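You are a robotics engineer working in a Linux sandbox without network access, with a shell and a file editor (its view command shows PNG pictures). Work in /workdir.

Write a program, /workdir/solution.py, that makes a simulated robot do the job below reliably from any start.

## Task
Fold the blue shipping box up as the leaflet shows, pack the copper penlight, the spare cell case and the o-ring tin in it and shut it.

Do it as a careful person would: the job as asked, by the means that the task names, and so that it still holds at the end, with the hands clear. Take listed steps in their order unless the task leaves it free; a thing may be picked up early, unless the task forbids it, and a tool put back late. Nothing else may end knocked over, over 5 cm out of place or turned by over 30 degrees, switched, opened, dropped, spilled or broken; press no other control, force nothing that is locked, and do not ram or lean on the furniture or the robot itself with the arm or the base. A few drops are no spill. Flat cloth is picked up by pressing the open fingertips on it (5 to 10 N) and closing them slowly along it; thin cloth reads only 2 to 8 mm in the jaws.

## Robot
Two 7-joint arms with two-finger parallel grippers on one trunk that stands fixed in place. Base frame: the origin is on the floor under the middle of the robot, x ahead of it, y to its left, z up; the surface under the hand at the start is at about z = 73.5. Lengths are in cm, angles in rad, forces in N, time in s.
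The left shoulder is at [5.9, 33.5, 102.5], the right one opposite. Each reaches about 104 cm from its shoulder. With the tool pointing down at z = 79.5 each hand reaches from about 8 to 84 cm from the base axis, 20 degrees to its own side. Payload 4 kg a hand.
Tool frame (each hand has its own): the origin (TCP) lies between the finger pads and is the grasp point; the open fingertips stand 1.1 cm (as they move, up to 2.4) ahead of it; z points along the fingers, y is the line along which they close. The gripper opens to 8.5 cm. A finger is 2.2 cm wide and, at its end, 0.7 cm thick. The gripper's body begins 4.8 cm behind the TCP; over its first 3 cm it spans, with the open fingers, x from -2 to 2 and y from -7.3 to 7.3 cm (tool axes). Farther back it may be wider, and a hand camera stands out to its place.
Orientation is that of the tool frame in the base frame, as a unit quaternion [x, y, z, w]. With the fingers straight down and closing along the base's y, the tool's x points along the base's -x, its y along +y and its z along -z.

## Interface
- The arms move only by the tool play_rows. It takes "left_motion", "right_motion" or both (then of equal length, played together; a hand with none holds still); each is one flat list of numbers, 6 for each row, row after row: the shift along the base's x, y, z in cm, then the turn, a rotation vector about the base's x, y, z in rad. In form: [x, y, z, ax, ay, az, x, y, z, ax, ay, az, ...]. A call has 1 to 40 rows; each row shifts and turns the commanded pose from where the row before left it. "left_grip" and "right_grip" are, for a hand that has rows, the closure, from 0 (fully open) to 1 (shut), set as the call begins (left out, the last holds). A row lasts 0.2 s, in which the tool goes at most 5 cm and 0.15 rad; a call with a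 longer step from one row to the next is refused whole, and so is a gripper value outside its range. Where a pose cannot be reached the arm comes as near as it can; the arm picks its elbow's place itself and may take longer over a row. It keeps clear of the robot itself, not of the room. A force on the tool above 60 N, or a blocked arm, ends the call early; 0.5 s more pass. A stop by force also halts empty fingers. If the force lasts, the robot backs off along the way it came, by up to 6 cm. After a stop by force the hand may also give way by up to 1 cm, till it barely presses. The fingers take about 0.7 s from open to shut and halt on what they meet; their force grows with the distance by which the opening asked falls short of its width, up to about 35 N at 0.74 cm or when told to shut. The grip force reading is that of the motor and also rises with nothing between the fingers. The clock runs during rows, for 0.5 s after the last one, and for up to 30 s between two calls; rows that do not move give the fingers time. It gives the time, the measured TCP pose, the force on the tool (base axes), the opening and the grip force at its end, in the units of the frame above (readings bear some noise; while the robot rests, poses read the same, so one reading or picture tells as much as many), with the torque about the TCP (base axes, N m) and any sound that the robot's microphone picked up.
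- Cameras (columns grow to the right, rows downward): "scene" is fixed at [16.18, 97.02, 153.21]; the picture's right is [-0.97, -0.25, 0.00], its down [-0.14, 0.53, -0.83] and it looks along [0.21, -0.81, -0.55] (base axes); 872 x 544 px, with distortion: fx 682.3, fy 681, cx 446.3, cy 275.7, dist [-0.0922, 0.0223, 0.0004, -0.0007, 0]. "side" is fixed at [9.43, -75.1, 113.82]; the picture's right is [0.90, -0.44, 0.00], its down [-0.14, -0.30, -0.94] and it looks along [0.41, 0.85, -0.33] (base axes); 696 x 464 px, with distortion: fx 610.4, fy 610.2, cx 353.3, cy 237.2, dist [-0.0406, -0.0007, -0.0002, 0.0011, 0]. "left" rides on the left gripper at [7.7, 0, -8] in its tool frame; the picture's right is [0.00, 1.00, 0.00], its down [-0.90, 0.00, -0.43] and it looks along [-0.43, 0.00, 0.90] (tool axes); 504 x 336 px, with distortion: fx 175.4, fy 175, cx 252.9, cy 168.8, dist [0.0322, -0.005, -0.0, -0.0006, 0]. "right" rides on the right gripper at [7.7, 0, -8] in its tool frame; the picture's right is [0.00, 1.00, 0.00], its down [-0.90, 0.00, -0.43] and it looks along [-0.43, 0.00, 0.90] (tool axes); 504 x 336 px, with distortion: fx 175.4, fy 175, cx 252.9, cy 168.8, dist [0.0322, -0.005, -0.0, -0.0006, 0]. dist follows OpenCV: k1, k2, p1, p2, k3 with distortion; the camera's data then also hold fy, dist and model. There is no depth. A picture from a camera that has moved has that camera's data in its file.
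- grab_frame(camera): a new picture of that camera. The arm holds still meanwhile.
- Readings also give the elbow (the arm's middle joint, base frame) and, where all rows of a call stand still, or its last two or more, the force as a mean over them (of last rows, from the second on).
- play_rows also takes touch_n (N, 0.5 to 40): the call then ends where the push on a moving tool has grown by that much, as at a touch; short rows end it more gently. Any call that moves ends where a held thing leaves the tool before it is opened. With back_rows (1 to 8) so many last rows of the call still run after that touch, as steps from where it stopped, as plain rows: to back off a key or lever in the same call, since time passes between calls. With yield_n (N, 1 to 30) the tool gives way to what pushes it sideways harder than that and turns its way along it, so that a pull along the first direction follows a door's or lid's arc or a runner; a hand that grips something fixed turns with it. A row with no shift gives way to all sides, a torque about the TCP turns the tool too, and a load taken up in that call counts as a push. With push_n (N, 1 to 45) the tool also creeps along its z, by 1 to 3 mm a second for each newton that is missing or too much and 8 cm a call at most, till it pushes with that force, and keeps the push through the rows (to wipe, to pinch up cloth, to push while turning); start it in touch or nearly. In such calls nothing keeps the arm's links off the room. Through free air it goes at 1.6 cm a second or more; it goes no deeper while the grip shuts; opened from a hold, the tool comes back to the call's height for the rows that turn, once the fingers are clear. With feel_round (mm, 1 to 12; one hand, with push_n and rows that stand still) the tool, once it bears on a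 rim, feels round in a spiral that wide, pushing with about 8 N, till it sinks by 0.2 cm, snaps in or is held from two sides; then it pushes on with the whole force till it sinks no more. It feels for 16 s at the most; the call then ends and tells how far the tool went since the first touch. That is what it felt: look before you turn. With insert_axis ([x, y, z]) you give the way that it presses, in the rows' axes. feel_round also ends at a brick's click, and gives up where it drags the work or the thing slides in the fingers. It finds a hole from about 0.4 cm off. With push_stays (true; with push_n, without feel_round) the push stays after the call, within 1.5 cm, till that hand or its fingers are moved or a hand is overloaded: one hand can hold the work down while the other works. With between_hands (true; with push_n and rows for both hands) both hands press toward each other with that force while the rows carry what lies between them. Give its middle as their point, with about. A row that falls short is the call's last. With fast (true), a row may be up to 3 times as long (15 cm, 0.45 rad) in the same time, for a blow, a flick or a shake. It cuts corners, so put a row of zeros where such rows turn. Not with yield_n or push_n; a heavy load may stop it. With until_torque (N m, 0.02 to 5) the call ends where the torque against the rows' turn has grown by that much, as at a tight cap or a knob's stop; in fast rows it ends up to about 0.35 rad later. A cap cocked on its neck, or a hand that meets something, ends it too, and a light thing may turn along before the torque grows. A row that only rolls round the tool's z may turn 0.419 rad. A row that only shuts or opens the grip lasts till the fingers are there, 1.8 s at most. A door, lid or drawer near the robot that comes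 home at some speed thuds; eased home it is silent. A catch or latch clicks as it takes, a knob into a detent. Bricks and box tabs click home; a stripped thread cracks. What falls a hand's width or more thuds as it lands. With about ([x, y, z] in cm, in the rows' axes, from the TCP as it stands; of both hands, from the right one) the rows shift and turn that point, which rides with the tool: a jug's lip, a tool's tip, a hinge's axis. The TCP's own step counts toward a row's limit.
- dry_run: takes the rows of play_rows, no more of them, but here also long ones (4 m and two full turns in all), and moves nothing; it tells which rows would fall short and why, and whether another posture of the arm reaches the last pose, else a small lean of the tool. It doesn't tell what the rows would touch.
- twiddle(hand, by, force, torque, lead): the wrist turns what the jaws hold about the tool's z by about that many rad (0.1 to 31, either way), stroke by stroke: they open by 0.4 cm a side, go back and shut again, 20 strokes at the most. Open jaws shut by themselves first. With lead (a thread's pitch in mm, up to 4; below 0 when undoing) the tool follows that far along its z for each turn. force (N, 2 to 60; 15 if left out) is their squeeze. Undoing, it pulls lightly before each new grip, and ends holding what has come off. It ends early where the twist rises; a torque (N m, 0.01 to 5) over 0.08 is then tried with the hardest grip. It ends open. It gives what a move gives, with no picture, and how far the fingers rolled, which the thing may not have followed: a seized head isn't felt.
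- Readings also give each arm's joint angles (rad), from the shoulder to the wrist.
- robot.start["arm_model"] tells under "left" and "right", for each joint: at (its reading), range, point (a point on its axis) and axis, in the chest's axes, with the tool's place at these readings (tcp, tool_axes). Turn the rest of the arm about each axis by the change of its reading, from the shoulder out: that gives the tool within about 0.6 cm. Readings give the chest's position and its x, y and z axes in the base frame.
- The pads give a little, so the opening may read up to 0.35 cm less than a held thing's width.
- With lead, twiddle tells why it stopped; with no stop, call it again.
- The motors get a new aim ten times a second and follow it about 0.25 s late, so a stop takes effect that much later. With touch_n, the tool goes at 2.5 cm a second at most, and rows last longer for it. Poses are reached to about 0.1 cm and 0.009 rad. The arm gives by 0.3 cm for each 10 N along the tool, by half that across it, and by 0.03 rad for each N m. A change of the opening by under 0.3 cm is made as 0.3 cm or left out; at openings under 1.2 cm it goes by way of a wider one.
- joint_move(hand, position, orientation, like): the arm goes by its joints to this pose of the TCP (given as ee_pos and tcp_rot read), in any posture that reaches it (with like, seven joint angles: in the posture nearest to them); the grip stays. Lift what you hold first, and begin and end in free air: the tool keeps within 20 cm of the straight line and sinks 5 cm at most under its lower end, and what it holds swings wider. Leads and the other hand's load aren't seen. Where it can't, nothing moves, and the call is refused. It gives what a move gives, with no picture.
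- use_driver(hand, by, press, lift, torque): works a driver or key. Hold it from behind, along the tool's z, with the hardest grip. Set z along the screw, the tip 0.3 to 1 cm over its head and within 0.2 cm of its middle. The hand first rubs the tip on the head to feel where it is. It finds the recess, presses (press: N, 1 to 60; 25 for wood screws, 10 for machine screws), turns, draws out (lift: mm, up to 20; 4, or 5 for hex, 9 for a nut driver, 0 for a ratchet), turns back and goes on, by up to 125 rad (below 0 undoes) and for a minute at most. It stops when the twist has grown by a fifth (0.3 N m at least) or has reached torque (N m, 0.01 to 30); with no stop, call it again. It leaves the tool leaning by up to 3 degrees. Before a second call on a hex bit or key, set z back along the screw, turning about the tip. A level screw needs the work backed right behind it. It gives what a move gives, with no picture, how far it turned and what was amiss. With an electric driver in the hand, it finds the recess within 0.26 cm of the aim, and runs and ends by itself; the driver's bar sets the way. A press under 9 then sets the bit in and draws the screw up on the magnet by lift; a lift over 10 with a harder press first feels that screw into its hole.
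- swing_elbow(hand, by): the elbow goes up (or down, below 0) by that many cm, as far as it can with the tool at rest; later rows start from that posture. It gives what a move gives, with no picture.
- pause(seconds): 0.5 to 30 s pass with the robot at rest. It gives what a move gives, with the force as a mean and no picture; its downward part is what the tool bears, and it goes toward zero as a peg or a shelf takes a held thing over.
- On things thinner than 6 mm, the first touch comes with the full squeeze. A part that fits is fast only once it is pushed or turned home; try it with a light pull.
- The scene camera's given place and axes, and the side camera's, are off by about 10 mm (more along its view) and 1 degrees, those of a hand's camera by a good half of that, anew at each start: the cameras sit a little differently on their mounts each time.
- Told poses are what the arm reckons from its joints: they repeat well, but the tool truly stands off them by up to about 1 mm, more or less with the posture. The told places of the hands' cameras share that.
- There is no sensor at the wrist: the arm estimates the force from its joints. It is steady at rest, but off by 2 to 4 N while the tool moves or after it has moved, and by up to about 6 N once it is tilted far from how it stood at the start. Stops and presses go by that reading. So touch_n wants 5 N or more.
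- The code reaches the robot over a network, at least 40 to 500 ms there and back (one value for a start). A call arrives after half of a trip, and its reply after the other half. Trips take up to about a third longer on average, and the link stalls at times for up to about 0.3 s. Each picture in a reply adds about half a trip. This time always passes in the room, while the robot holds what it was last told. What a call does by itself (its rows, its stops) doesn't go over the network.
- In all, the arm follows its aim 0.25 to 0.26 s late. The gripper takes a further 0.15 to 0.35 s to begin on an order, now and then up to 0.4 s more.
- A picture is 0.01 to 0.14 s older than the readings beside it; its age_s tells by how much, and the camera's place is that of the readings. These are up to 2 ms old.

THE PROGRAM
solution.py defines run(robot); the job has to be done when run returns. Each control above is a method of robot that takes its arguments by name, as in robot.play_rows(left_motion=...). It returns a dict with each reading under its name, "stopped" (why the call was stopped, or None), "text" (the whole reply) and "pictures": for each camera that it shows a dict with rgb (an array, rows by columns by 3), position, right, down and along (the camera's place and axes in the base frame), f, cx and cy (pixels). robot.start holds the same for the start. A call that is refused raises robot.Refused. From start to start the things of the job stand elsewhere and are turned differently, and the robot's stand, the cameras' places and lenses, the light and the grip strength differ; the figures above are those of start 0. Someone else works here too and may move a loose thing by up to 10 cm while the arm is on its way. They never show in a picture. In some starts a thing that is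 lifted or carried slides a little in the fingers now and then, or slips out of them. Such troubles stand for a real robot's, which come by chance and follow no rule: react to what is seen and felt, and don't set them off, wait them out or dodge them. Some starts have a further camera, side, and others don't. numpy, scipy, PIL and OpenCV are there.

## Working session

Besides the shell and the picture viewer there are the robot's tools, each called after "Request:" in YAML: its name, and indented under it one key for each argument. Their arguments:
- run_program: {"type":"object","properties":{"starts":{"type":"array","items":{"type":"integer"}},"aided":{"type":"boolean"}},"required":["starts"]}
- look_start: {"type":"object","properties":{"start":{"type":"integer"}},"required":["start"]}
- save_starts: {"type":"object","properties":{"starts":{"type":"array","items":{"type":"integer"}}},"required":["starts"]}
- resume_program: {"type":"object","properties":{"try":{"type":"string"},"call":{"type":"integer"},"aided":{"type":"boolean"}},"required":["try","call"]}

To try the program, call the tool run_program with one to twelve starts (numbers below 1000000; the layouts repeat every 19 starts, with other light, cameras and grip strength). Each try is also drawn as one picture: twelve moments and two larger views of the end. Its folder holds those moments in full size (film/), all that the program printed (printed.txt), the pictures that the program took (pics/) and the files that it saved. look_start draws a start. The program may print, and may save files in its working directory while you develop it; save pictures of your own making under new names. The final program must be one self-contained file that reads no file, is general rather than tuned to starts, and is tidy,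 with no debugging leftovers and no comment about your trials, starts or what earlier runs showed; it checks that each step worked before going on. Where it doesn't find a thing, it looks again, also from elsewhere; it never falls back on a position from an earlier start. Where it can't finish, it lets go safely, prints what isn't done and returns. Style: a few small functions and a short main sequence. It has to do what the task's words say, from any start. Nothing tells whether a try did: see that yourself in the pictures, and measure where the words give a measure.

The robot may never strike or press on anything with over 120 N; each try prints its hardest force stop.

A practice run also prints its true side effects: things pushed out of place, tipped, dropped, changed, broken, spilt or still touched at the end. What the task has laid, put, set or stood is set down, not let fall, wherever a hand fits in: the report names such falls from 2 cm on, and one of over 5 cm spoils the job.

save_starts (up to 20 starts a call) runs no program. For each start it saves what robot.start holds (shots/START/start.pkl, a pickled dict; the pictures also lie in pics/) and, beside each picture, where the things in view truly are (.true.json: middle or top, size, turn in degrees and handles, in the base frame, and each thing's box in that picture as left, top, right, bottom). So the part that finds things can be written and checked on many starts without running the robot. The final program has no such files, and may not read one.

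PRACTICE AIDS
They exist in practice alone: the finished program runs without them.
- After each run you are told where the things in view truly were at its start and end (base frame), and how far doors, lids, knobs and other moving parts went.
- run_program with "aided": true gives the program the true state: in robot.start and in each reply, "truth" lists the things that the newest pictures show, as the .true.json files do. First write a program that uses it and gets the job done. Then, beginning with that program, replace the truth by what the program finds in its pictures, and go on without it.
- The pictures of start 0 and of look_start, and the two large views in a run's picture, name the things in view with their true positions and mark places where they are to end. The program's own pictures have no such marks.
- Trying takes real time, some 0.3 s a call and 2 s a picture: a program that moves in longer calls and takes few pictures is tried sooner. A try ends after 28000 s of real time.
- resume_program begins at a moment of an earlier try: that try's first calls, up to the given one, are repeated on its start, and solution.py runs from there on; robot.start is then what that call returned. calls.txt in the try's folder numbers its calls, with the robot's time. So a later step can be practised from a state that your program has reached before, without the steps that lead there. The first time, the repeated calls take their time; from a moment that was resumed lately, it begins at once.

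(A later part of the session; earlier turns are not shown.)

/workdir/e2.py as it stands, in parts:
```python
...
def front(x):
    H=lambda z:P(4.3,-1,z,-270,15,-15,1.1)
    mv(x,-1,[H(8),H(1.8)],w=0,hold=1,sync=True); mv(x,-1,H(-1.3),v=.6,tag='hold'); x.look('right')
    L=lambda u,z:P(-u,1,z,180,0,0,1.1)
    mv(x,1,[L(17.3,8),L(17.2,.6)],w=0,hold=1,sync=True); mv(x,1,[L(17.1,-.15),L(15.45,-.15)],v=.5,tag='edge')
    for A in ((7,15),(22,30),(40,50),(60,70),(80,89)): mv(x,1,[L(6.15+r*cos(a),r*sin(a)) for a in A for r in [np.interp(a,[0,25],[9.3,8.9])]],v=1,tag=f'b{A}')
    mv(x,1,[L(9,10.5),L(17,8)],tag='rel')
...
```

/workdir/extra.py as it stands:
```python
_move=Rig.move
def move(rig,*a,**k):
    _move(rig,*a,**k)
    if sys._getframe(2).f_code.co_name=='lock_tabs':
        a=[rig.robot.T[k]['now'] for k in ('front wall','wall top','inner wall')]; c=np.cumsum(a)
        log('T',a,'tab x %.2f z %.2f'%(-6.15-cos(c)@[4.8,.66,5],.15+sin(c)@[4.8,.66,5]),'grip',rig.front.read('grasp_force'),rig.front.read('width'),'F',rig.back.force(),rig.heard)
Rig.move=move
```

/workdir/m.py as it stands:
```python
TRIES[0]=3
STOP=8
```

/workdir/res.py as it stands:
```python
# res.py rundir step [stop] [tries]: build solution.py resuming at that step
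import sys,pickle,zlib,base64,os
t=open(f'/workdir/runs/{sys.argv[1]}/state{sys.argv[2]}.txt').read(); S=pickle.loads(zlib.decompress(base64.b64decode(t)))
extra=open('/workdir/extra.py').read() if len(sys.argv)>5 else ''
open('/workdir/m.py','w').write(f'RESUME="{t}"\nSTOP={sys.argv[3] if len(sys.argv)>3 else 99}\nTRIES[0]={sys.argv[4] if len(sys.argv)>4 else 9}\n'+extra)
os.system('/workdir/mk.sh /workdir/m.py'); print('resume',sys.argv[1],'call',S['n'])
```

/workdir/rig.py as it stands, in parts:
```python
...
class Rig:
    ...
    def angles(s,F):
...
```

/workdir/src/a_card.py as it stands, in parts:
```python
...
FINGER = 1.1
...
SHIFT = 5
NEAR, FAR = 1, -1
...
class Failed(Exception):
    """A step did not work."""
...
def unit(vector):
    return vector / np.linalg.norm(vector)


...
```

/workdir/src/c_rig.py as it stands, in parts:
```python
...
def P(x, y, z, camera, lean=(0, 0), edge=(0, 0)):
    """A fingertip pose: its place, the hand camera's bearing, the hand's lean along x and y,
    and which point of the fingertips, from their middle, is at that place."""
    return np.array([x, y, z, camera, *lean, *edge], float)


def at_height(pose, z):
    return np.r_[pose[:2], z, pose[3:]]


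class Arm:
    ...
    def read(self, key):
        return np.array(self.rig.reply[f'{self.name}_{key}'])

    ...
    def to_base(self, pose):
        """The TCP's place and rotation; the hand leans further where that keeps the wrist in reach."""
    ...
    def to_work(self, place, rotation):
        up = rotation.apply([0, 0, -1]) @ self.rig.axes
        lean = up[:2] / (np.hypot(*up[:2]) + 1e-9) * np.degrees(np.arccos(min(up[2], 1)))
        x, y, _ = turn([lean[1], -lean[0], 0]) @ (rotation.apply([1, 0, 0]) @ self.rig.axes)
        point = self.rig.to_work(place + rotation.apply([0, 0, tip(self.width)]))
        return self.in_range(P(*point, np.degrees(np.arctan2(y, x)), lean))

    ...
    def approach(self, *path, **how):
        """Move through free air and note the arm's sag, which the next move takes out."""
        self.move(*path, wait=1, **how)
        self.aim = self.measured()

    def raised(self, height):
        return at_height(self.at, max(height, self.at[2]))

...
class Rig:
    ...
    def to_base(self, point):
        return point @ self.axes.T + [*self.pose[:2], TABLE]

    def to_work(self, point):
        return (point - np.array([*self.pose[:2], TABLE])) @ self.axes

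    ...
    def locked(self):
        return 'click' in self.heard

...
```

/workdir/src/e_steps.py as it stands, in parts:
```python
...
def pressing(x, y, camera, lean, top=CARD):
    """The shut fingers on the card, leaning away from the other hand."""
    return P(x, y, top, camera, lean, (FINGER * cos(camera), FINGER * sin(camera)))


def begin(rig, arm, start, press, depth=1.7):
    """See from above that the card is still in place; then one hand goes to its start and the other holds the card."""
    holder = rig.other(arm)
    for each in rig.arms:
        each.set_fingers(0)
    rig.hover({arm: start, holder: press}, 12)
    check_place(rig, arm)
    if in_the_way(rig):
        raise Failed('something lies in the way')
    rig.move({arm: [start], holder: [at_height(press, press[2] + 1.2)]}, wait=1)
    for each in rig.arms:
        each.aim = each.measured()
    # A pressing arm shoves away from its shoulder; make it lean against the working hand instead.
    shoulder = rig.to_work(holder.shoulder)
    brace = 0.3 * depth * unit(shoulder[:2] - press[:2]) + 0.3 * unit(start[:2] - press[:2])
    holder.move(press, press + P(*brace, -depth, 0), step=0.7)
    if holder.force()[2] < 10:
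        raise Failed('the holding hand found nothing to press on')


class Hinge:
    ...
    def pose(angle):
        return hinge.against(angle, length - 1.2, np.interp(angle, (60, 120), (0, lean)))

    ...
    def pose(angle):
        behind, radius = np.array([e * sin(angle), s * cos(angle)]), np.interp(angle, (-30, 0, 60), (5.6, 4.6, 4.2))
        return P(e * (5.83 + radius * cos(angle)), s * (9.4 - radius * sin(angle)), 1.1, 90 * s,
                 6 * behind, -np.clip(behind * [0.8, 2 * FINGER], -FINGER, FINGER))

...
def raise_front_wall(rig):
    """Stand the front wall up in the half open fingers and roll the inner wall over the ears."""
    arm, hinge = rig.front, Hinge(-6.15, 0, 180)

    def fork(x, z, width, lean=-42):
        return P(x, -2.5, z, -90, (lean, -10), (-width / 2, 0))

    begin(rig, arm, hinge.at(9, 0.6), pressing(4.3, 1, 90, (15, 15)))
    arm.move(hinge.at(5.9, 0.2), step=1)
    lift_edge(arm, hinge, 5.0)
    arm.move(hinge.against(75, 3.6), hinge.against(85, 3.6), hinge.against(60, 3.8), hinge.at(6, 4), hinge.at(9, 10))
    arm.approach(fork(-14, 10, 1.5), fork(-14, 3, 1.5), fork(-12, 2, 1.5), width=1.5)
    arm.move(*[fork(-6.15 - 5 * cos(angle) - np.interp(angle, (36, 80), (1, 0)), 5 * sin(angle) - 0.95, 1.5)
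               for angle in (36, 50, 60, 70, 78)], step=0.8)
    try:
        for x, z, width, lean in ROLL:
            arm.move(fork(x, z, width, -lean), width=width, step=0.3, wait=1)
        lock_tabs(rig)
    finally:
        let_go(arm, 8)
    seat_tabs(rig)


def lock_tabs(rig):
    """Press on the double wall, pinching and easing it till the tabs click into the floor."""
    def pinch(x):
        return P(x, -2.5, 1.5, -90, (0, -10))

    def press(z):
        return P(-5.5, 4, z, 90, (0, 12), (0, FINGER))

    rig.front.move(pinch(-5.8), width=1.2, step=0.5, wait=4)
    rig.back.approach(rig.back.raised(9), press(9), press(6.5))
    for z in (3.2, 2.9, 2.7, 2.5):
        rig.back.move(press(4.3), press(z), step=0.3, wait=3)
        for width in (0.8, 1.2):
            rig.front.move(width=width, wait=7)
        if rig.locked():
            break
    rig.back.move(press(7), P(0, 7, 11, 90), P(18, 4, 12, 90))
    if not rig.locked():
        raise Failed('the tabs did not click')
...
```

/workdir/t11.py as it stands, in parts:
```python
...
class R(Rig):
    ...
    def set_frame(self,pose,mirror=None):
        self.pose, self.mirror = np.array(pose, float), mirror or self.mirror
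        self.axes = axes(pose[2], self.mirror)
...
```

```bash
cd /workdir && python3 - <<'E'
p='src/e_steps.py'; s=open(p).read()
def sub(a,b):
    global s
    assert s.count(a)==1,a
    s=s.replace(a,b)
sub('''def begin(rig, arm, start, press, depth=1.7):''','''def sunk(rig, arm, pose, depth):
    """The aim that presses straight down at a pose, given that a pressing arm shoves away from its shoulder."""
    return pose + depth * P(*0.3 * unit((rig.to_work(arm.shoulder) - pose[:3])[:2]), -1, 0)


def begin(rig, arm, start, press, depth=1.7):''')
sub('''    # A pressing arm shoves away from its shoulder; make it lean against the working hand instead.
    shoulder = rig.to_work(holder.shoulder)
    brace = 0.3 * depth * unit(shoulder[:2] - press[:2]) + 0.3 * unit(start[:2] - press[:2])
    holder.move(press, press + P(*brace, -depth, 0), step=0.7)
''','''    brace = P(*0.3 * unit(start[:2] - press[:2]), 0, 0)
    holder.move(press, sunk(rig, holder, press, depth) + brace, step=0.7)
''')
sub('''pressing(4.3, 1, 90, (15, 15))''','''pressing(5.2, 0, 0, (18, 0))''')
sub('''    def press(z):
        return P(-5.5, 4, z, 90, (0, 12), (0, FINGER))

    rig.front.move(pinch(-5.8), width=1.2, step=0.5, wait=4)
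    rig.back.approach(rig.back.raised(9), press(9), press(6.5))
    for z in (3.2, 2.9, 2.7, 2.5):
        rig.back.move(press(4.3), press(z), step=0.3, wait=3)
        for width in (0.8, 1.2):
            rig.front.move(width=width, wait=7)
        if rig.locked():
            break
    rig.back.move(press(7), P(0, 7, 11, 90), P(18, 4, 12, 90))
''','''    top = P(-5.65, 4.6, 5.2, 0, (0, 12), (0, 0.6))
    rig.front.move(pinch(-5.8), width=1.2, step=0.5, wait=4)
    rig.back.move(rig.back.raised(9), top + P(7, 0, 4, 0), at_height(top, 8))
    for depth in (2, 2.3, 2.5, 2.7):
        rig.back.approach(at_height(top, 6.5))
        rig.back.move(top, sunk(rig, rig.back, top, depth), step=0.3, wait=3)
        for width in (0.8, 1.2):
            rig.front.move(width=width, wait=7)
        if rig.locked():
            break
    rig.back.move(at_height(top, 7), top + P(7, 2, 5, 0), P(18, 4, 12, 0))
''')
open(p,'w').write(s)
E
python3 res.py 070_start101 8 8 2
```

```text
resume 070_start101 call 141
```

Request:
resume_program:
  try: "070_start101"
  call: 141
  aided: true

```text
start 101: the program ran to its end; ended at 561 s after 88 calls; force stops 0; side effects: none; picture: runs/071_start101/film.png
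truly, at the start (base frame, cm): blue shipping box middle [50.8, 3.2, 73.6], turned -123.0 degrees; copper penlight middle [56.7, 22.5, 74.5], turned 31.0 degrees; blue shipping box inside top [51.0, 3.1, 73.8], turned -123.0 degrees; spare cell case middle [55.0, -21.2, 74.4], turned 101.0 degrees; o-ring tin middle [69.7, -28.1, 74.4], turned 164.0 degrees; blue shipping box right back ear middle [51.7, -11.1, 73.6], turned to 0.0 degrees (shut 90.0, open 0.0); blue shipping box right lid wing middle [59.3, -14.7, 73.6], turned to 0.0 degrees (shut 90.0, open 0.0); blue shipping box wall top middle [41.3, 9.4, 73.6], turned to -0.0 degrees (shut 90.0, open 0.0); blue shipping box front wall middle [43.6, 7.9, 73.6], turned to -0.0 degrees (shut 90.0, open 0.0); blue shipping box inner wall middle [39.1, 10.8, 73.6], turned to -0.0 degrees (shut 90.0, open 0.0); blue shipping box right side middle [44.5, -6.5, 73.6], turned to 0.0 degrees (shut 90.0, open 0.0); blue shipping box left front ear middle [49.7, 17.7, 73.6], turned to -0.0 degrees (shut 90.0, open 0.0); ribbed parts rest middle [50.0, -36.5, 74.1], turned -90.0 degrees; burnt board middle [60.5, -36.5, 74.9], turned -90.0 degrees; blue shipping box left side middle [57.1, 12.9, 73.6], turned to 0.0 degrees (shut 90.0, open 0.0); blue shipping box back wall middle [58.0, -1.4, 73.6], turned to -0.0 degrees (shut 90.0, open 0.0)
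truly, at the end (base frame, cm): blue shipping box middle [45.5, 4.5, 73.6], turned -179.0 degrees; copper penlight middle [69.2, 21.4, 74.5], turned 17.0 degrees; blue shipping box inside top [45.5, 4.4, 73.8], turned -179.0 degrees; spare cell case middle [61.7, -24.7, 74.4], turned 131.0 degrees; o-ring tin middle [69.7, -28.1, 74.4], turned 164.0 degrees; blue shipping box inner wall middle [45.4, 11.3, 78.6], turned to 78.5 degrees (shut 90.0, open 0.0); blue shipping box wall top middle [45.3, 13.7, 77.8], turned to 38.2 degrees (shut 90.0, open 0.0); blue shipping box front wall middle [45.4, 12.2, 75.6], turned to 51.8 degrees (shut 90.0, open 0.0); blue shipping box left front ear middle [51.8, 10.7, 76.3], turned to 85.0 degrees (shut 90.0, open 0.0); blue shipping box right front ear middle [39.0, 10.4, 76.3], turned to 86.4 degrees (shut 90.0, open 0.0); blue shipping box lid middle [45.9, -12.1, 73.7], turned to 0.0 degrees (shut 90.0, open 0.0); blue shipping box lid flap middle [46.0, -19.7, 73.7], turned to -0.0 degrees (shut 90.0, open 0.0); blue shipping box left side middle [54.8, 4.7, 76.1], turned to 85.9 degrees (shut 90.0, open 0.0); blue shipping box right side middle [36.2, 4.3, 76.1], turned to 86.0 degrees (shut 90.0, open 0.0); blue shipping box left lid wing middle [56.3, -12.1, 73.7], turned to 0.0 degrees (shut 90.0, open 0.0); blue shipping box left back ear middle [52.3, -1.4, 76.2], turned to 84.6 degrees (shut 90.0, open 0.0)
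truly, parts that move: blue shipping box right back ear turns from 90 (shut) to 0 (open) degrees: 0 at the start, -21.1 to 157.3 on the way, 84.8 at the end; blue shipping box right lid wing turns from 90 (shut) to 0 (open) degrees: 0 at the start, 0 to 0.3 on the way, 0.2 at the end; blue shipping box wall top turns from 90 (shut) to 0 (open) degrees: -0 at the start, -0 to 70.8 on the way, 38.2 at the end; blue shipping box front wall turns from 90 (shut) to 0 (open) degrees: -0 at the start, -0 to 92.6 on the way, 51.8 at the end; blue shipping box inner wall turns from 90 (shut) to 0 (open) degrees: -0 at the start, -0 to 137.8 on the way, 78.5 at the end; blue shipping box right side turns from 90 (shut) to 0 (open) degrees: 0 at the start, 0 to 143.6 on the way, 86 at the end; blue shipping box left front ear turns from 90 (shut) to 0 (open) degrees: -0 at the start, -14.6 to 158.5 on the way, 85 at the end; blue shipping box left side turns from 90 (shut) to 0 (open) degrees: 0 at the start, 0 to 141.5 on the way, 85.9 at the end
```

```bash
cd /workdir; sed 's/stopped in row \([0-9]*\).*measured one/\1/' runs/071_*/log.txt | cut -c1-190
```

```text
== step 8 call 141 lock the front wall
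[142] 352s begin f:-15.15,-0.01,11.96 F -1,1,1 w0.0 e11 b:5.14,0.05,11.95 F -1,-1,0 w0.0 e16 | box -0.1,-0.0 0 IW=69 fS=80 fEf=86 fEb=85 nS=82 nEf=86 nEb=86
[143] 0s observe look l | 
[144] 354s begin f:-15.11,-0.03,0.52 F -0,1,-0 w0.0 e11 b:5.18,0.03,1.40 F -0,0,1 w0.0 e17 | 
[145] 356s begin b:5.20,-0.01,0.20 F 5,3,30 w0.0 e17 | 
[146] 357s raise_front_wall f:-12.15,0.03,0.25 F -1,1,0 w0.0 e10 (oth 4,2,30) | TOP=4 IW=86
[147] 358s lift_edge f:-11.79,0.02,-0.02 F -21,2,6 w0.0 e11 (oth 5,2,30) | IW=91
[148] 361s lift_edge f:-8.55,0.12,3.73 F -5,2,2 w0.0 e11 (oth 7,3,30) | box 0.1,-0.0 0 FW=63 IW=71
[149] 363s raise_front_wall f:-15.25,0.04,10.06 F 0,1,1 w0.0 e11 (oth 6,2,30) | FW=36
[150] 368s raise_front_wall f:-12.10,-2.46,2.05 F 0,-1,-2 w1.5 e37 (oth 5,2,30) | 
[151] 370s raise_front_wall f:-7.37,-2.60,3.98 F -3,-1,0 w1.6 e37 (oth 5,2,30) | FW=91 fEf=91 nEf=91
[152] 371s raise_front_wall f:-7.39,-2.51,3.91 F -4,-0,-2 w3.1 e37 (oth 6,2,30) | box 0.0,-0.0 0 tilt3 BW=3 fEf=102 nEf=105
[153] 372s raise_front_wall f:-7.10,-2.49,3.86 F -6,-0,-2 w4.7 e37 (oth 6,2,31) | box 0.0,-0.0 0 tilt5 FW=93 BW=5 nEf=108
[154] 374s raise_front_wall f:-6.85,-2.52,2.53 F -4,0,1 w4.9 e37 (oth 5,2,29) | box 0.0,-0.0 0 BW=1
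[155] 376s raise_front_wall f:-6.74,-2.54,2.27 F -6,3,13 w4.9 e37 (oth 5,1,29) | FW=83 IW=90 fEf=88 nEf=88
[156] 377s raise_front_wall f:-6.80,-2.46,1.84 F -4,4,5 w4.9 e36 (oth 5,1,29) | FW=73 IW=84
[157] 378s raise_front_wall f:-6.61,-2.59,2.44 F -2,1,4 w4.8 e31 !! stopped: 3 | FW=80 IW=82
[158] 379s raise_front_wall f:-6.55,-2.56,2.16 F -2,2,4 w4.8 e31 b:5.30,-0.07,0.19 F 8,1,32 w0.0 e17 | 
[159] 380s raise_front_wall f:-6.54,-2.60,2.31 F -3,3,6 w4.8 e25 (oth 8,1,32) | FW=84 IW=89
[160] 382s lock_tabs f:-5.72,-2.54,1.85 F -1,4,7 w4.8 e20 (oth 8,1,32) | FW=90 TOP=7 IW=99 fEf=91 nEf=91
[161] 385s lock_tabs b:-5.71,4.62,7.85 F 0,-0,-1 w0.0 e1 | 
[162] 386s lock_tabs b:-5.92,4.62,6.78 F -2,3,6 w0.0 e-1 | box 0.0,-0.2 0 IW=102
[163] 389s lock_tabs b:-6.00,4.81,5.48 F 1,8,41 w0.0 e-2 | box 0.0,-0.3 0 tilt3
[164] 396s lock_tabs f:-5.88,-2.78,1.73 F -0,-5,2 w4.8 e20 (oth 1,8,41) | TOP=10 fS=82
[165] 403s lock_tabs f:-5.88,-2.81,1.73 F -0,-5,1 w4.8 e20 (oth 1,7,40) | box -0.1,-0.4 0 tilt2 FW=89
[166] 404s lock_tabs (oth -1,-3,7) b:-5.46,4.88,5.98 F -0,5,-3 w0.0 e-1 | box -0.1,-0.4 0 TOP=7 IW=99
[167] 408s lock_tabs (oth -4,-6,0) b:-6.13,4.52,5.42 F 3,7,37 w0.0 e-3 | box -0.1,-0.4 1 tilt4 FW=85 IW=102 fEf=89 nEf=89
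[168] 415s lock_tabs f:-6.01,-2.83,1.61 F -3,-7,0 w4.9 e20 (oth 2,7,37) | TOP=10
[169] 422s lock_tabs f:-6.01,-2.84,1.60 F -3,-7,-0 w4.8 e20 (oth 2,7,36) | IW=104
[170] 423s lock_tabs (oth -1,-6,7) b:-5.66,4.61,6.40 F 1,4,-3 w0.0 e-2 | box -0.1,-0.4 0 FW=83 TOP=8
[171] 427s lock_tabs (oth -2,-6,1) b:-6.26,4.51,5.38 F 0,6,36 w0.0 e-3 | box -0.1,-0.4 1 tilt4
[172] 434s lock_tabs f:-6.03,-2.84,1.62 F -2,-6,1 w4.8 e20 (oth -0,6,36) | box 0.0,-0.5 1 tilt5 TOP=10 fS=84 nS=84
[173] 441s lock_tabs f:-6.04,-2.84,1.62 F -2,-7,1 w4.8 e20 (oth -1,6,35) | 
[174] 442s lock_tabs b:-5.63,4.56,6.50 F -0,5,-4 w0.0 e-3 | box 0.0,-0.5 0 FW=80
[175] 446s lock_tabs b:-6.43,4.52,5.28 F -2,6,36 w0.0 e-3 | box 0.0,-0.5 0 tilt5
[176] 453s lock_tabs f:-6.08,-2.82,1.55 F -2,-4,0 w4.9 e20 (oth -3,5,34) | box 0.2,-0.5 0 tilt9 IW=106
[177] 460s lock_tabs f:-6.07,-2.82,1.53 F -2,-4,0 w4.8 e20 (oth -4,5,32) | box 0.5,-0.5 0 tilt13 IW=109 fS=87 nS=87
[178] 463s lock_tabs (oth 0,2,7) b:17.97,3.61,12.23 F -1,0,-1 w0.0 e2 | box 0.5,-0.3 0 FW=72
[179] 464s let_go f:-5.80,-2.46,1.33 F 1,2,2 w8.2 e20 | box -0.2,-0.3 0 FW=66 TOP=2 IW=102
[180] 466s let_go f:-5.85,-2.51,11.78 F -1,1,0 w8.0 e19 | FW=51 IW=73 fEf=86 nEf=86
PRINT lock the front wall: the tabs did not click
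[181] 467s stand_back f:-10.16,0.03,19.72 F -0,2,-0 w8.0 e17 b:19.78,-0.33,20.16 F -1,-0,-0 w0.0 e2 | 
[182] 0s observe look l | 
[183] 0s observe look r | 
   fit 45.77,4.02,270.31 86,88,84,84,86,89,74,51 met 0.87
   err -0.08,0.07 -0.3 FW 51/51
[184] 473s begin f:-10.17,0.32,21.12 F -2,2,-0 w8.0 e9 | box -0.1,0.1 0
[185] 475s begin b:19.76,0.14,20.15 F -1,-2,-0 w0.0 e9 | 
[186] 478s begin f:-15.16,-0.00,11.95 F 0,2,0 w0.0 e10 b:5.13,0.08,11.97 F 2,-1,1 w0.0 e16 | 
[187] 0s observe look l | 
[188] 480s begin f:-15.14,0.06,0.56 F 0,1,0 w0.0 e10 b:5.20,0.08,1.48 F -2,0,-0 w0.0 e17 | 
[189] 481s begin b:5.20,-0.09,0.20 F 4,1,29 w0.0 e16 | 
[190] 483s raise_front_wall f:-12.08,0.01,0.21 F -2,1,0 w0.0 e9 (oth 4,1,29) | 
[191] 484s lift_edge f:-10.34,-0.01,-0.02 F -3,1,3 w0.0 e9 (oth 4,1,29) | 
[192] 487s lift_edge f:-8.34,-0.01,3.71 F -1,2,-1 w0.0 e10 (oth 4,1,29) | FW=68
[193] 490s raise_front_wall f:-15.23,0.00,10.00 F -1,0,0 w0.0 e10 (oth 4,1,29) | FW=51 fS=84
[194] 494s raise_front_wall f:-12.01,-2.54,2.00 F -0,1,-2 w1.5 e37 (oth 4,1,29) | 
[195] 496s raise_front_wall f:-7.38,-2.56,4.08 F -4,-1,-2 w1.6 e37 (oth 4,1,28) | FW=90 fEf=90 nEf=90
[196] 497s raise_front_wall f:-7.35,-2.45,3.90 F -3,2,-3 w3.2 e37 (oth 5,2,31) | box -0.2,0.1 0 tilt3 TOP=5 fEf=98 nEf=101
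[197] 499s raise_front_wall f:-6.97,-2.45,3.93 F -3,1,-3 w4.5 e37 (oth 5,1,31) | box -0.2,0.1 0 FW=81 IW=80 fEf=88 nEf=88
[198] 501s raise_front_wall f:-6.76,-2.52,2.44 F -1,-1,0 w4.5 e37 (oth 5,1,30) | IW=100
[199] 503s raise_front_wall f:-6.56,-2.48,1.64 F -2,-1,1 w4.0 e37 !! stopped: 5 | FW=84 TOP=7 IW=115 fS=86
[200] 504s raise_front_wall f:-6.55,-2.48,1.61 F -2,1,3 w4.0 e37 b:5.16,-0.04,0.19 F 7,3,32 w0.0 e16 | 
[201] 505s raise_front_wall f:-6.42,-2.56,1.55 F -0,-1,3 w3.3 e35 (oth 7,3,32) | FW=87 IW=128 fS=88 nS=88
[202] 507s raise_front_wall f:-6.47,-2.53,1.87 F 0,0,1 w2.4 e30 !! stopped: 3 | box -0.3,0.1 -1 FW=90 TOP=10 IW=138
[203] 508s raise_front_wall f:-6.46,-2.54,1.87 F -0,0,0 w2.4 e31 b:5.15,-0.01,0.19 F 6,3,33 w0.0 e16 | 
[204] 510s raise_front_wall f:-6.34,-2.59,2.13 F 2,2,4 w2.0 e24 (oth 6,3,34) | TOP=20 IW=136
[205] 511s lock_tabs f:-5.73,-2.56,2.08 F -1,4,12 w1.6 e19 (oth 5,3,34) | TOP=34 IW=130
[206] 514s lock_tabs (oth -1,3,10) b:-5.66,4.55,7.94 F 3,1,1 w0.0 e0 | TOP=39 IW=128
[207] 515s lock_tabs b:-5.79,4.64,6.55 F 0,2,4 w0.0 e-1 | TOP=41
[208] 519s lock_tabs b:-5.71,4.70,5.27 F 1,0,2 w0.0 e-2 !! stopped: 15 | TOP=62 IW=113
[209] 519s lock_tabs f:-6.08,-2.72,1.38 F -3,-4,-1 w1.2 e19 b:-5.73,4.69,5.10 F 4,4,34 w0.0 e-3 | TOP=71 IW=106 BW=-1
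[210] 522s lock_tabs f:-6.07,-2.73,1.39 F -3,-4,1 w1.2 e19 (oth 4,4,33) | 
[211] 524s lock_tabs f:-6.01,-2.66,1.40 F -3,-4,-1 w1.2 e19 (oth 4,4,33) | 
[212] 525s lock_tabs b:-5.65,4.83,6.16 F -0,2,-2 w0.0 e-2 | TOP=63 IW=111
[213] 529s lock_tabs b:-5.75,4.63,5.09 F 3,6,33 w0.0 e-3 | TOP=71 IW=104
[214] 532s lock_tabs f:-6.08,-2.71,1.25 F -4,-4,1 w1.1 e19 (oth 3,6,33) | IW=108
[215] 534s lock_tabs f:-6.02,-2.60,1.35 F -2,-3,-2 w1.2 e19 (oth 2,6,32) | 
[216] 535s lock_tabs b:-5.67,4.65,6.43 F 0,4,-2 w0.0 e-2 | box -0.2,0.1 -1 tilt1 TOP=63 IW=111
[217] 539s lock_tabs b:-5.88,4.57,5.10 F 2,7,34 w0.0 e-3 | box -0.3,0.1 -1 TOP=71 IW=105
[218] 542s lock_tabs f:-5.98,-2.67,1.26 F -2,-6,1 w1.2 e19 (oth 3,7,34) | 
[219] 544s lock_tabs f:-5.98,-2.66,1.27 F -2,-6,-3 w1.2 e19 (oth 3,7,34) | 
[220] 545s lock_tabs b:-5.73,4.65,6.43 F 0,3,-2 w0.0 e-2 | box -0.3,0.2 0 tilt1 TOP=62 IW=113
[221] 550s lock_tabs b:-5.78,4.53,5.08 F 3,7,38 w0.0 e-3 | box -0.4,0.1 0 TOP=71 IW=105
[222] 552s lock_tabs f:-6.00,-2.68,1.21 F -0,-5,0 w1.3 e19 (oth 3,7,38) | 
[223] 554s lock_tabs f:-5.99,-2.63,1.26 F 0,-4,-5 w1.3 e19 (oth 3,7,38) | 
[224] 557s lock_tabs b:18.05,3.61,12.26 F -1,0,-0 w0.0 e2 | box -0.2,0.2 -1 TOP=63 IW=112
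[225] 558s let_go f:-5.83,-2.50,1.44 F -1,2,1 w8.0 e19 | box -0.7,0.3 -1 FW=54 TOP=38 IW=79 fS=86 fEf=86 nS=86
[226] 560s let_go f:-5.82,-2.50,12.00 F 0,1,-1 w8.0 e18 | box -0.5,0.3 -1 FW=52
PRINT lock the front wall: the tabs did not click
[227] 561s stand_back f:-10.23,-0.04,19.91 F 1,1,0 w8.0 e16 b:19.85,-0.37,20.29 F -0,-1,-1 w0.0 e2 | 
[228] 0s observe look l | 
[229] 0s observe look r | 
   fit 45.53,4.44,271.29 87,89,84,84,88,89,73,57 met 0.80
   err -0.06,0.03 -0.3 FW 57/52
END no more tries
```

```bash
cd /workdir && for r in 065_start54 066_start54 067_start54 068_start47; do echo "-- $r"; grep lock_tabs runs/$r/log.txt | sed 's/stopped in row \([0-9]*\).*measured one/\1/' | cut -c1-170 | head -9; done; sed -n '/^def lock_tabs/,/^def fold_wing/p' runs/066_start54/solution.py; sed -n '/^def lock_tabs/,/^def fold_wing/p' keep/v061.py
```

```text
-- 065_start54
[160] 415s lock_tabs (oth 5,2,28) f:-5.87,-2.63,2.11 F -1,-1,14 w1.2 e15 | TOP=46 IW=126
[161] 418s lock_tabs b:-5.53,4.04,6.48 F -0,0,1 w0.0 e5 (oth -2,-1,13) | TOP=54 IW=123
[162] 422s lock_tabs b:-5.59,3.93,5.26 F 4,4,18 w0.0 e5 (oth -4,-0,12) | box -0.1,-0.1 -0 tilt1 TOP=60 IW=120
[163] 424s lock_tabs b:-5.70,3.92,5.23 F 8,6,29 w0.0 e5 (oth -5,-1,10) | 
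[164] 426s lock_tabs b:-5.76,3.91,5.22 F 10,7,36 w0.0 e5 (oth -5,-2,10) | box -0.2,-0.1 -0 tilt2
[165] 428s lock_tabs b:-5.79,3.89,5.22 F 10,8,41 w0.0 e5 (oth -6,-2,10) | 
[166] 430s lock_tabs b:-5.84,3.88,5.21 F 11,8,42 w0.0 e5 (oth -6,-3,10) | TOP=62 IW=117
[167] 432s lock_tabs b:17.99,4.01,12.05 F 0,-0,0 w0.0 e11 (oth -3,-1,8) | box -0.1,-0.1 -0
-- 066_start54
[162] 416s lock_tabs (oth 4,0,28) f:-5.83,-2.59,2.08 F -3,-0,16 w1.4 e15 | TOP=39 IW=129
[163] 419s lock_tabs b:-5.52,3.92,6.41 F -1,2,-1 w0.0 e5 (oth -4,0,13) | TOP=50 IW=124
[164] 422s lock_tabs b:-5.66,4.01,5.30 F 3,6,19 w0.0 e5 (oth -5,-1,11) | box -0.1,-0.2 -0 tilt1 TOP=58 IW=120
[165] 424s lock_tabs b:-5.71,3.97,5.20 F 7,9,29 w0.0 e5 (oth -6,-2,8) | box -0.1,-0.2 -0 tilt2 TOP=68 IW=112
[166] 428s lock_tabs (oth 2,6,25) f:-6.17,-2.69,1.74 F -2,-4,-0 w1.2 e15 !! heard: click, click | box -0.2,-0.2 -0 tilt4 TOP=80 IW=98
[167] 430s lock_tabs (oth 1,4,24) f:-6.16,-2.67,1.74 F -0,-2,0 w1.6 e15 | box -0.3,-0.2 1 tilt4
[168] 432s lock_tabs (oth 4,5,25) f:-6.22,-2.67,1.73 F 0,-3,1 w1.0 e15 | box -0.3,-0.2 1 tilt1
[169] 435s lock_tabs b:17.95,4.01,11.95 F -2,1,-1 w0.0 e11 | box -0.3,-0.2 -0
[170] 437s lock_tabs f:-10.61,-2.67,1.71 F 4,-2,4 w1.0 e14 | box -4.7,-0.2 -0
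-- 067_start54
[161] 416s lock_tabs (oth 4,2,29) f:-5.87,-2.62,1.98 F -3,-2,12 w1.5 e15 | TOP=40 IW=128
[162] 418s lock_tabs b:-5.54,4.00,6.42 F 1,-0,-1 w0.0 e5 (oth -2,-2,12) | TOP=42
[163] 422s lock_tabs b:-5.67,3.89,4.97 F 10,7,27 w0.0 e5 | box -0.3,-0.1 -0 tilt2 TOP=70 IW=105
[164] 425s lock_tabs (oth 9,7,24) f:-6.22,-2.53,1.50 F -5,-3,4 w1.0 e15 | box -0.3,-0.1 -0 tilt1 TOP=76
[165] 428s lock_tabs (oth 3,3,18) f:-6.41,-2.45,1.22 F -2,-4,-6 w1.3 e15 !! heard: click, click | box -0.8,0.2 3 tilt1 TOP=81 IW=98
[166] 430s lock_tabs b:18.02,3.96,12.02 F 0,-2,-2 w0.0 e12 | box -0.6,0.2 4
[167] 433s lock_tabs f:-6.30,-2.54,1.53 F -1,1,0 w1.0 e15 | box -0.4,-0.1 -0
[168] 435s lock_tabs f:-10.80,-2.53,1.53 F 2,-2,-1 w1.0 e15 | box -4.9,-0.0 -0
-- 068_start47
[186] 456s lock_tabs (oth 7,5,34) f:-5.74,-2.64,2.21 F -0,-0,13 w1.5 e19 | TOP=36 IW=130
[187] 459s lock_tabs b:-5.58,3.96,6.44 F 1,0,-1 w0.0 e8 (oth -0,0,13) | TOP=42 IW=128
[188] 462s lock_tabs b:-5.51,3.89,5.17 F 2,-0,4 w0.0 e8 !! stopped: 13 | box -0.4,-0.2 -0 TOP=63 IW=112
[189] 463s lock_tabs b:-5.59,3.86,4.56 F 10,4,27 w0.0 e8 f:-6.30,-2.69,1.53 F -7,-3,5 w1.3 e19 | box -0.7,0.0 3 TOP=71 IW=105
[190] 466s lock_tabs (oth 10,3,26) f:-6.38,-2.71,1.53 F -9,-4,5 w1.0 e19 | box -0.7,0.0 3 tilt1 IW=108
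[191] 468s lock_tabs (oth 6,1,23) f:-6.47,-2.76,1.52 F -1,-1,0 w1.3 e19 !! heard: click, click | box -0.7,0.0 3 tilt2 TOP=82 IW=97
[192] 472s lock_tabs b:17.90,4.03,11.80 F 1,1,-0 w0.0 e13 | box -0.7,0.0 3
[193] 474s lock_tabs f:-6.46,-2.78,1.52 F 0,-1,1 w1.0 e19 | box -0.7,-0.1 1 IW=99
[194] 476s lock_tabs f:-10.79,-2.52,1.51 F 1,-0,3 w1.0 e19 | box -4.9,0.1 -0
def lock_tabs(rig):
    """Pinch the double wall and press on its top till the tabs click into the floor."""
    def pinch(x):
        return P(x, -2.5, 1.5, -90, (0, -10))

    def press(z):
        return P(-5.5, 4, z, 90, (0, 12), (0, FINGER))

    rig.front.move(pinch(-5.8), width=0.8, step=0.5, wait=4)
    rig.back.approach(rig.back.raised(9), press(9), press(6.5))
    for z in (4.0, 3.2, 2.7, 2.3, 2.2):
        if not rig.locked():
            rig.back.move(press(z), step=0.3, wait=5)
    rig.back.move(press(7), P(0, 7, 11, 90), P(18, 4, 12, 90))
    if not rig.locked():
        raise Failed('the tabs did not click')
    rig.angles.update({('side', NEAR): 91, ('side', FAR): 91})
    rig.front.move(pinch(-5.8 - SHIFT), step=1.2)
    rig.set_frame([*rig.to_base(np.array([-SHIFT, 0, 0]))[:2], rig.pose[2]])


def seat_tabs(rig):
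    """Bear on the double wall for a while, so that its tabs sink right home."""
    begin(rig, rig.back, rig.back.at, P(-5.8, 0, 5.2, 180))
    rig.front.move(wait=70, push_n=45)
    rig.front.approach(rig.front.raised(12))


def fold_wing(rig, s):
def lock_tabs(rig):
    def pinch(x):
        return P(x, -2.5, 1.5, -90, (0, -10))
    def press(z):
        return P(-5.5, 4, z, 90, (0, 12), (0, FINGER))
    def tell():
        a=[rig.robot.T[k]['now'] for k in ('front wall','wall top','inner wall')]; c=np.cumsum(a)
        log('T',a,'tab x %.2f z %.2f'%(-6.15-cos(c)@[4.8,.66,5],.15+sin(c)@[4.8,.66,5]),'grip',rig.front.read('grasp_force'),rig.front.read('width'),[rig.robot.T[k]['now'] for k in ('left side','right side','left front ear','right front ear')])
    rig.front.move(pinch(-5.8), width=0.8, step=0.5, wait=4); tell()
    rig.back.approach(rig.back.raised(9), press(9), press(6.5)); tell()
    for z in (4.0, 3.2):
        rig.back.move(press(z), step=0.3, wait=5); tell()
    for w in (1.25,1.6,0.8):
        rig.front.move(width=w,wait=7); tell()
    rig.back.move(press(7), P(0, 7, 11, 90), P(18, 4, 12, 90)); tell()
    if not rig.locked(): raise Failed('no click')
    rig.angles.update({('side', NEAR): 91, ('side', FAR): 91})
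    rig.front.move(pinch(-5.8 - SHIFT), step=1.2); tell()
    rig.set_frame([*rig.to_base(np.array([-SHIFT, 0, 0]))[:2], rig.pose[2]])
run=dev(run)
def lock_tabs(rig):
    """Pinch the double wall and press on its top till the tabs click into the floor."""
    def pinch(x):
        return P(x, -2.5, 1.5, -90, (0, -10))

    def press(z):
        return P(-5.5, 4, z, 90, (0, 12), (0, FINGER))

    rig.front.move(pinch(-5.8), width=0.8, step=0.5, wait=4)
    rig.back.approach(rig.back.raised(9), press(9), press(6.5))
    for z in (4.0, 3.2, 2.7, 2.2):
        if not rig.locked():
            rig.back.move(press(z), step=0.3, wait=3)
    rig.back.move(press(7), press(10) + P(4, 3, 0, 0))
    if not rig.locked():
        raise Failed('the tabs did not click')
    rig.angles.update({('side', NEAR): 91, ('side', FAR): 91})
    rig.front.move(pinch(-5.8 - SHIFT), step=1.2)
    rig.set_frame([*rig.to_base(np.array([-SHIFT, 0, 0]))[:2], rig.pose[2]])


def fold_wing(rig, s):
```

```bash
cd /workdir && python3 - <<'E'
p='src/e_steps.py'; s=open(p).read()
def sub(a,b):
    global s
    assert s.count(a)==1,a
    s=s.replace(a,b)
sub('''pressing(5.2, 0, 0, (18, 0))''','''pressing(4.3, 1, 90, (15, 15))''')
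a=s.index('def lock_tabs'); b=s.index('def seat_tabs')
s=s[:a]+'''def lock_tabs(rig):
    """Pinch the tabs over their slots, press on the wall's top and ease the pinch, till they click."""
    def pinch(x):
        return P(x, -2.5, 1.5, -90, (0, -10))

    top = P(-5.6, 4, 5.2, 90, (0, 12), (0, FINGER))
    rig.front.move(pinch(-5.8), width=0.8, step=0.5, wait=4)
    rig.back.approach(rig.back.raised(9), at_height(top, 9), at_height(top, 6.5))
    for depth in (2, 2.3, 2.5, 2.7):
        if not rig.locked():
            rig.back.move(top, sunk(rig, rig.back, top, depth), step=0.3, wait=3)
            rig.front.move(width=1.25, wait=7)
            rig.back.approach(at_height(top, 6.5))
            rig.front.move(width=0.8, wait=7)
    rig.back.move(P(0, 7, 11, 90), P(18, 4, 12, 90))
    if not rig.locked():
        raise Failed('the tabs did not click')
    rig.angles.update({('side', NEAR): 91, ('side', FAR): 91})
    rig.front.move(pinch(-5.8 - SHIFT), step=1.2)
    rig.set_frame([*rig.to_base(np.array([-SHIFT, 0, 0]))[:2], rig.pose[2]])


'''+s[b:]
sub('''step=0.3, wait=1)
        lock_tabs(rig)''','''step=0.3, wait=1)
            if arm.read('width') > 4.75:
                raise Failed('the inner wall is caught by its edge')
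        lock_tabs(rig)''')
open(p,'w').write(s)
E
echo "max widths in earlier rolls:"; for d in runs/05[89]_* runs/06[0-8]_* runs/070*; do [ -f $d/log.txt ] && grep raise_front_wall $d/log.txt | grep -oE "f:[^|]* w4\.[0-9]" | grep -oE "w4\.[0-9]" | sort | tail -1; done | sort | uniq -c
python3 res.py 070_start101 8 8 2
```

```text
max widths in earlier rolls:
      1 w4.3
      3 w4.4
     19 w4.5
      4 w4.6
resume 070_start101 call 141
```

Request:
resume_program:
  try: "070_start101"
  call: 141
  aided: true

```text
start 101: the program ran to its end; ended at 438 s after 40 calls; force stops 0; side effects: none; picture: runs/072_start101/film.png
truly, at the start (base frame, cm): blue shipping box middle [50.8, 3.2, 73.6], turned -123.0 degrees; copper penlight middle [56.7, 22.5, 74.5], turned 31.0 degrees; blue shipping box inside top [51.0, 3.1, 73.8], turned -123.0 degrees; spare cell case middle [55.0, -21.2, 74.4], turned 101.0 degrees; o-ring tin middle [69.7, -28.1, 74.4], turned 164.0 degrees; blue shipping box right back ear middle [51.7, -11.1, 73.6], turned to 0.0 degrees (shut 90.0, open 0.0); blue shipping box right lid wing middle [59.3, -14.7, 73.6], turned to 0.0 degrees (shut 90.0, open 0.0); blue shipping box wall top middle [41.3, 9.4, 73.6], turned to -0.0 degrees (shut 90.0, open 0.0); blue shipping box front wall middle [43.6, 7.9, 73.6], turned to -0.0 degrees (shut 90.0, open 0.0); blue shipping box inner wall middle [39.1, 10.8, 73.6], turned to -0.0 degrees (shut 90.0, open 0.0); blue shipping box right side middle [44.5, -6.5, 73.6], turned to 0.0 degrees (shut 90.0, open 0.0); blue shipping box left front ear middle [49.7, 17.7, 73.6], turned to -0.0 degrees (shut 90.0, open 0.0); ribbed parts rest middle [50.0, -36.5, 74.1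], turned -90.0 degrees; burnt board middle [60.5, -36.5, 74.9], turned -90.0 degrees; blue shipping box left side middle [57.1, 12.9, 73.6], turned to 0.0 degrees (shut 90.0, open 0.0); blue shipping box back wall middle [58.0, -1.4, 73.6], turned to -0.0 degrees (shut 90.0, open 0.0)
truly, at the end (base frame, cm): blue shipping box middle [45.3, 8.9, 73.7], turned -180.0 degrees; copper penlight middle [69.2, 21.4, 74.5], turned 17.0 degrees; blue shipping box inside top [45.3, 8.7, 73.8], turned -180.0 degrees; spare cell case middle [61.7, -24.7, 74.4], turned 131.0 degrees; o-ring tin middle [69.7, -28.1, 74.4], turned 164.0 degrees; blue shipping box wall top middle [45.3, 14.7, 78.5], turned to 88.5 degrees (shut 90.0, open 0.0); blue shipping box inner wall middle [45.3, 14.4, 76.1], turned to 90.6 degrees (shut 90.0, open 0.0); blue shipping box front wall middle [45.3, 15.1, 76.1], turned to 89.4 degrees (shut 90.0, open 0.0); blue shipping box left front ear middle [51.5, 14.7, 76.1], turned to 89.6 degrees (shut 90.0, open 0.0); blue shipping box right front ear middle [39.0, 14.7, 76.1], turned to 89.6 degrees (shut 90.0, open 0.0); blue shipping box lid flap middle [45.3, -15.3, 73.6], turned to 0.0 degrees (shut 90.0, open 0.0); blue shipping box left side middle [54.5, 8.9, 76.1], turned to 89.3 degrees (shut 90.0, open 0.0); blue shipping box right side middle [36.1, 8.9, 76.1], turned to 89.3 degrees (shut 90.0, open 0.0); blue shipping box lid middle [45.3, -7.7, 73.7], turned to -0.0 degrees (shut 90.0, open 0.0); blue shipping box left back ear middle [51.8, 2.8, 76.1], turned to 85.0 degrees (shut 90.0, open 0.0); blue shipping box right back ear middle [38.8, 2.8, 76.1], turned to 85.2 degrees (shut 90.0, open 0.0)
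truly, parts that move: blue shipping box right back ear turns from 90 (shut) to 0 (open) degrees: 0 at the start, 0 to 85.5 on the way, 85.2 at the end; blue shipping box right lid wing turns from 90 (shut) to 0 (open) degrees: 0 at the start, 0 to 0.1 on the way, 0.1 at the end; blue shipping box wall top turns from 90 (shut) to 0 (open) degrees: -0 at the start, -0 to 90 on the way, 88.5 at the end; blue shipping box front wall turns from 90 (shut) to 0 (open) degrees: -0 at the start, -0.1 to 92 on the way, 89.4 at the end; blue shipping box inner wall turns from 90 (shut) to 0 (open) degrees: -0 at the start, -0 to 133.6 on the way, 90.6 at the end; blue shipping box right side turns from 90 (shut) to 0 (open) degrees: 0 at the start, 0 to 89.3 on the way, 89.3 at the end; blue shipping box left front ear turns from 90 (shut) to 0 (open) degrees: -0 at the start, -0 to 100 on the way, 89.6 at the end; blue shipping box left side turns from 90 (shut) to 0 (open) degrees: 0 at the start, 0 to 89.3 on the way, 89.3 at the end
```

```bash
cd /workdir; sed 's/stopped in row \([0-9]*\).*measured one/\1/' runs/072_*/log.txt | cut -c1-170 | sed -n '12,50p'
```

```text
[152] 384s raise_front_wall f:-7.49,-2.61,3.97 F -4,-1,-0 w1.6 e37 (oth 6,1,30) | FW=91 fEf=91 nEf=91
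[153] 386s raise_front_wall f:-7.44,-2.53,3.82 F -3,-1,-2 w3.2 e37 (oth 7,0,30) | fEf=100 nEf=103
[154] 387s raise_front_wall f:-6.98,-2.56,3.99 F -3,-1,-2 w4.6 e37 (oth 6,1,30) | FW=82 IW=75 fEf=88 nEf=88
[155] 388s raise_front_wall f:-6.74,-2.53,2.57 F -2,-1,4 w4.5 e37 (oth 6,0,30) | IW=97
[156] 390s raise_front_wall f:-6.46,-2.58,1.91 F 1,2,6 w4.1 e37 (oth 6,0,30) | FW=84 TOP=7 IW=110 fS=84 nS=84
[157] 391s raise_front_wall f:-6.33,-2.59,1.58 F 3,0,3 w3.3 e36 (oth 6,0,30) | FW=88 TOP=8 IW=127 fS=87 nS=87
[158] 393s raise_front_wall f:-6.34,-2.62,1.98 F 2,-1,2 w2.4 e31 (oth 5,0,30) | FW=90 TOP=13 IW=134 fEf=90
[159] 394s raise_front_wall f:-6.24,-2.57,2.23 F -0,2,1 w2.0 e26 !! stopped: 3 | TOP=23 IW=132 nEf=90
[160] 395s raise_front_wall f:-6.28,-2.60,2.22 F 1,1,2 w2.0 e25 b:4.26,0.90,0.20 F 6,2,33 w0.0 e2 | box -0.3,-0.0 0
[161] 397s lock_tabs f:-5.85,-2.60,2.01 F -4,3,12 w1.3 e20 (oth 6,1,33) | TOP=46 IW=125
[162] 400s lock_tabs (oth -5,2,10) b:-5.69,3.95,6.43 F -1,1,-1 w0.0 e6 | TOP=52 IW=123
[163] 403s lock_tabs b:-5.52,3.98,4.93 F 1,-0,29 w0.0 e6 !! heard: click, click | TOP=81 IW=99
[164] 406s lock_tabs f:-5.88,-2.51,1.51 F -4,-0,0 w1.2 e20 (oth -0,-1,28) | TOP=83 IW=97
[165] 406s lock_tabs b:-5.55,3.94,6.47 F -0,-0,-1 w0.0 e6 | box -0.1,0.2 1
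[166] 409s lock_tabs f:-5.82,-2.57,1.51 F -1,0,0 w1.0 e20 | box 0.0,0.1 0
[167] 412s lock_tabs b:17.99,3.98,12.05 F -2,-0,-0 w0.0 e11 | 
[168] 413s lock_tabs f:-10.80,-2.62,1.51 F -0,2,2 w1.0 e20 | box -5.0,0.1 0
[169] 415s let_go f:-5.78,-2.55,1.50 F 0,1,0 w8.0 e20 | box 0.0,-0.0 0 TOP=80
[170] 416s let_go f:-5.83,-2.59,12.05 F -1,1,-1 w8.0 e19 | 
[171] 418s begin f:-5.76,-2.54,19.95 F 0,1,-0 w0.0 e18 | 
[172] 422s begin f:-5.75,-2.50,20.00 F -0,1,0 w0.0 e9 | 
[173] 424s begin f:-5.85,0.01,11.95 F 1,2,2 w0.0 e10 b:22.94,3.97,12.04 F 0,-1,1 w0.0 e10 | 
[174] 0s observe look r | 
[175] 425s begin f:-5.81,0.03,6.36 F 0,-0,2 w0.0 e10 b:22.94,3.97,12.04 F -0,-1,1 w0.0 e10 | 
[176] 427s begin f:-5.70,-0.03,5.05 F -3,0,31 w0.0 e10 | TOP=84 fS=89 nS=89
[177] 434s seat_tabs f:-5.68,-0.01,4.98 F -5,3,44 w0.0 e10 | TOP=90 IW=90
[178] 436s seat_tabs f:-5.83,0.53,11.35 F 0,1,-0 w0.0 e10 | 
[179] 438s stand_back f:-5.10,-0.07,19.98 F 0,3,1 w0.0 e9 b:24.76,0.07,19.97 F -0,0,-1 w0.0 e10 | 
[180] 0s observe look l | 
[181] 0s observe look r | 
   fit 45.36,8.74,269.92 92,91,87,87,90,91 met 0.96
   err -0.16,0.06 0.1 FW 90/89
END stop
```

```bash
cd /workdir && cat src/[a-y]_*.py > solution.py && python3 -m py_compile solution.py && cp solution.py keep/v073.py
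```

```text
(no output)
```

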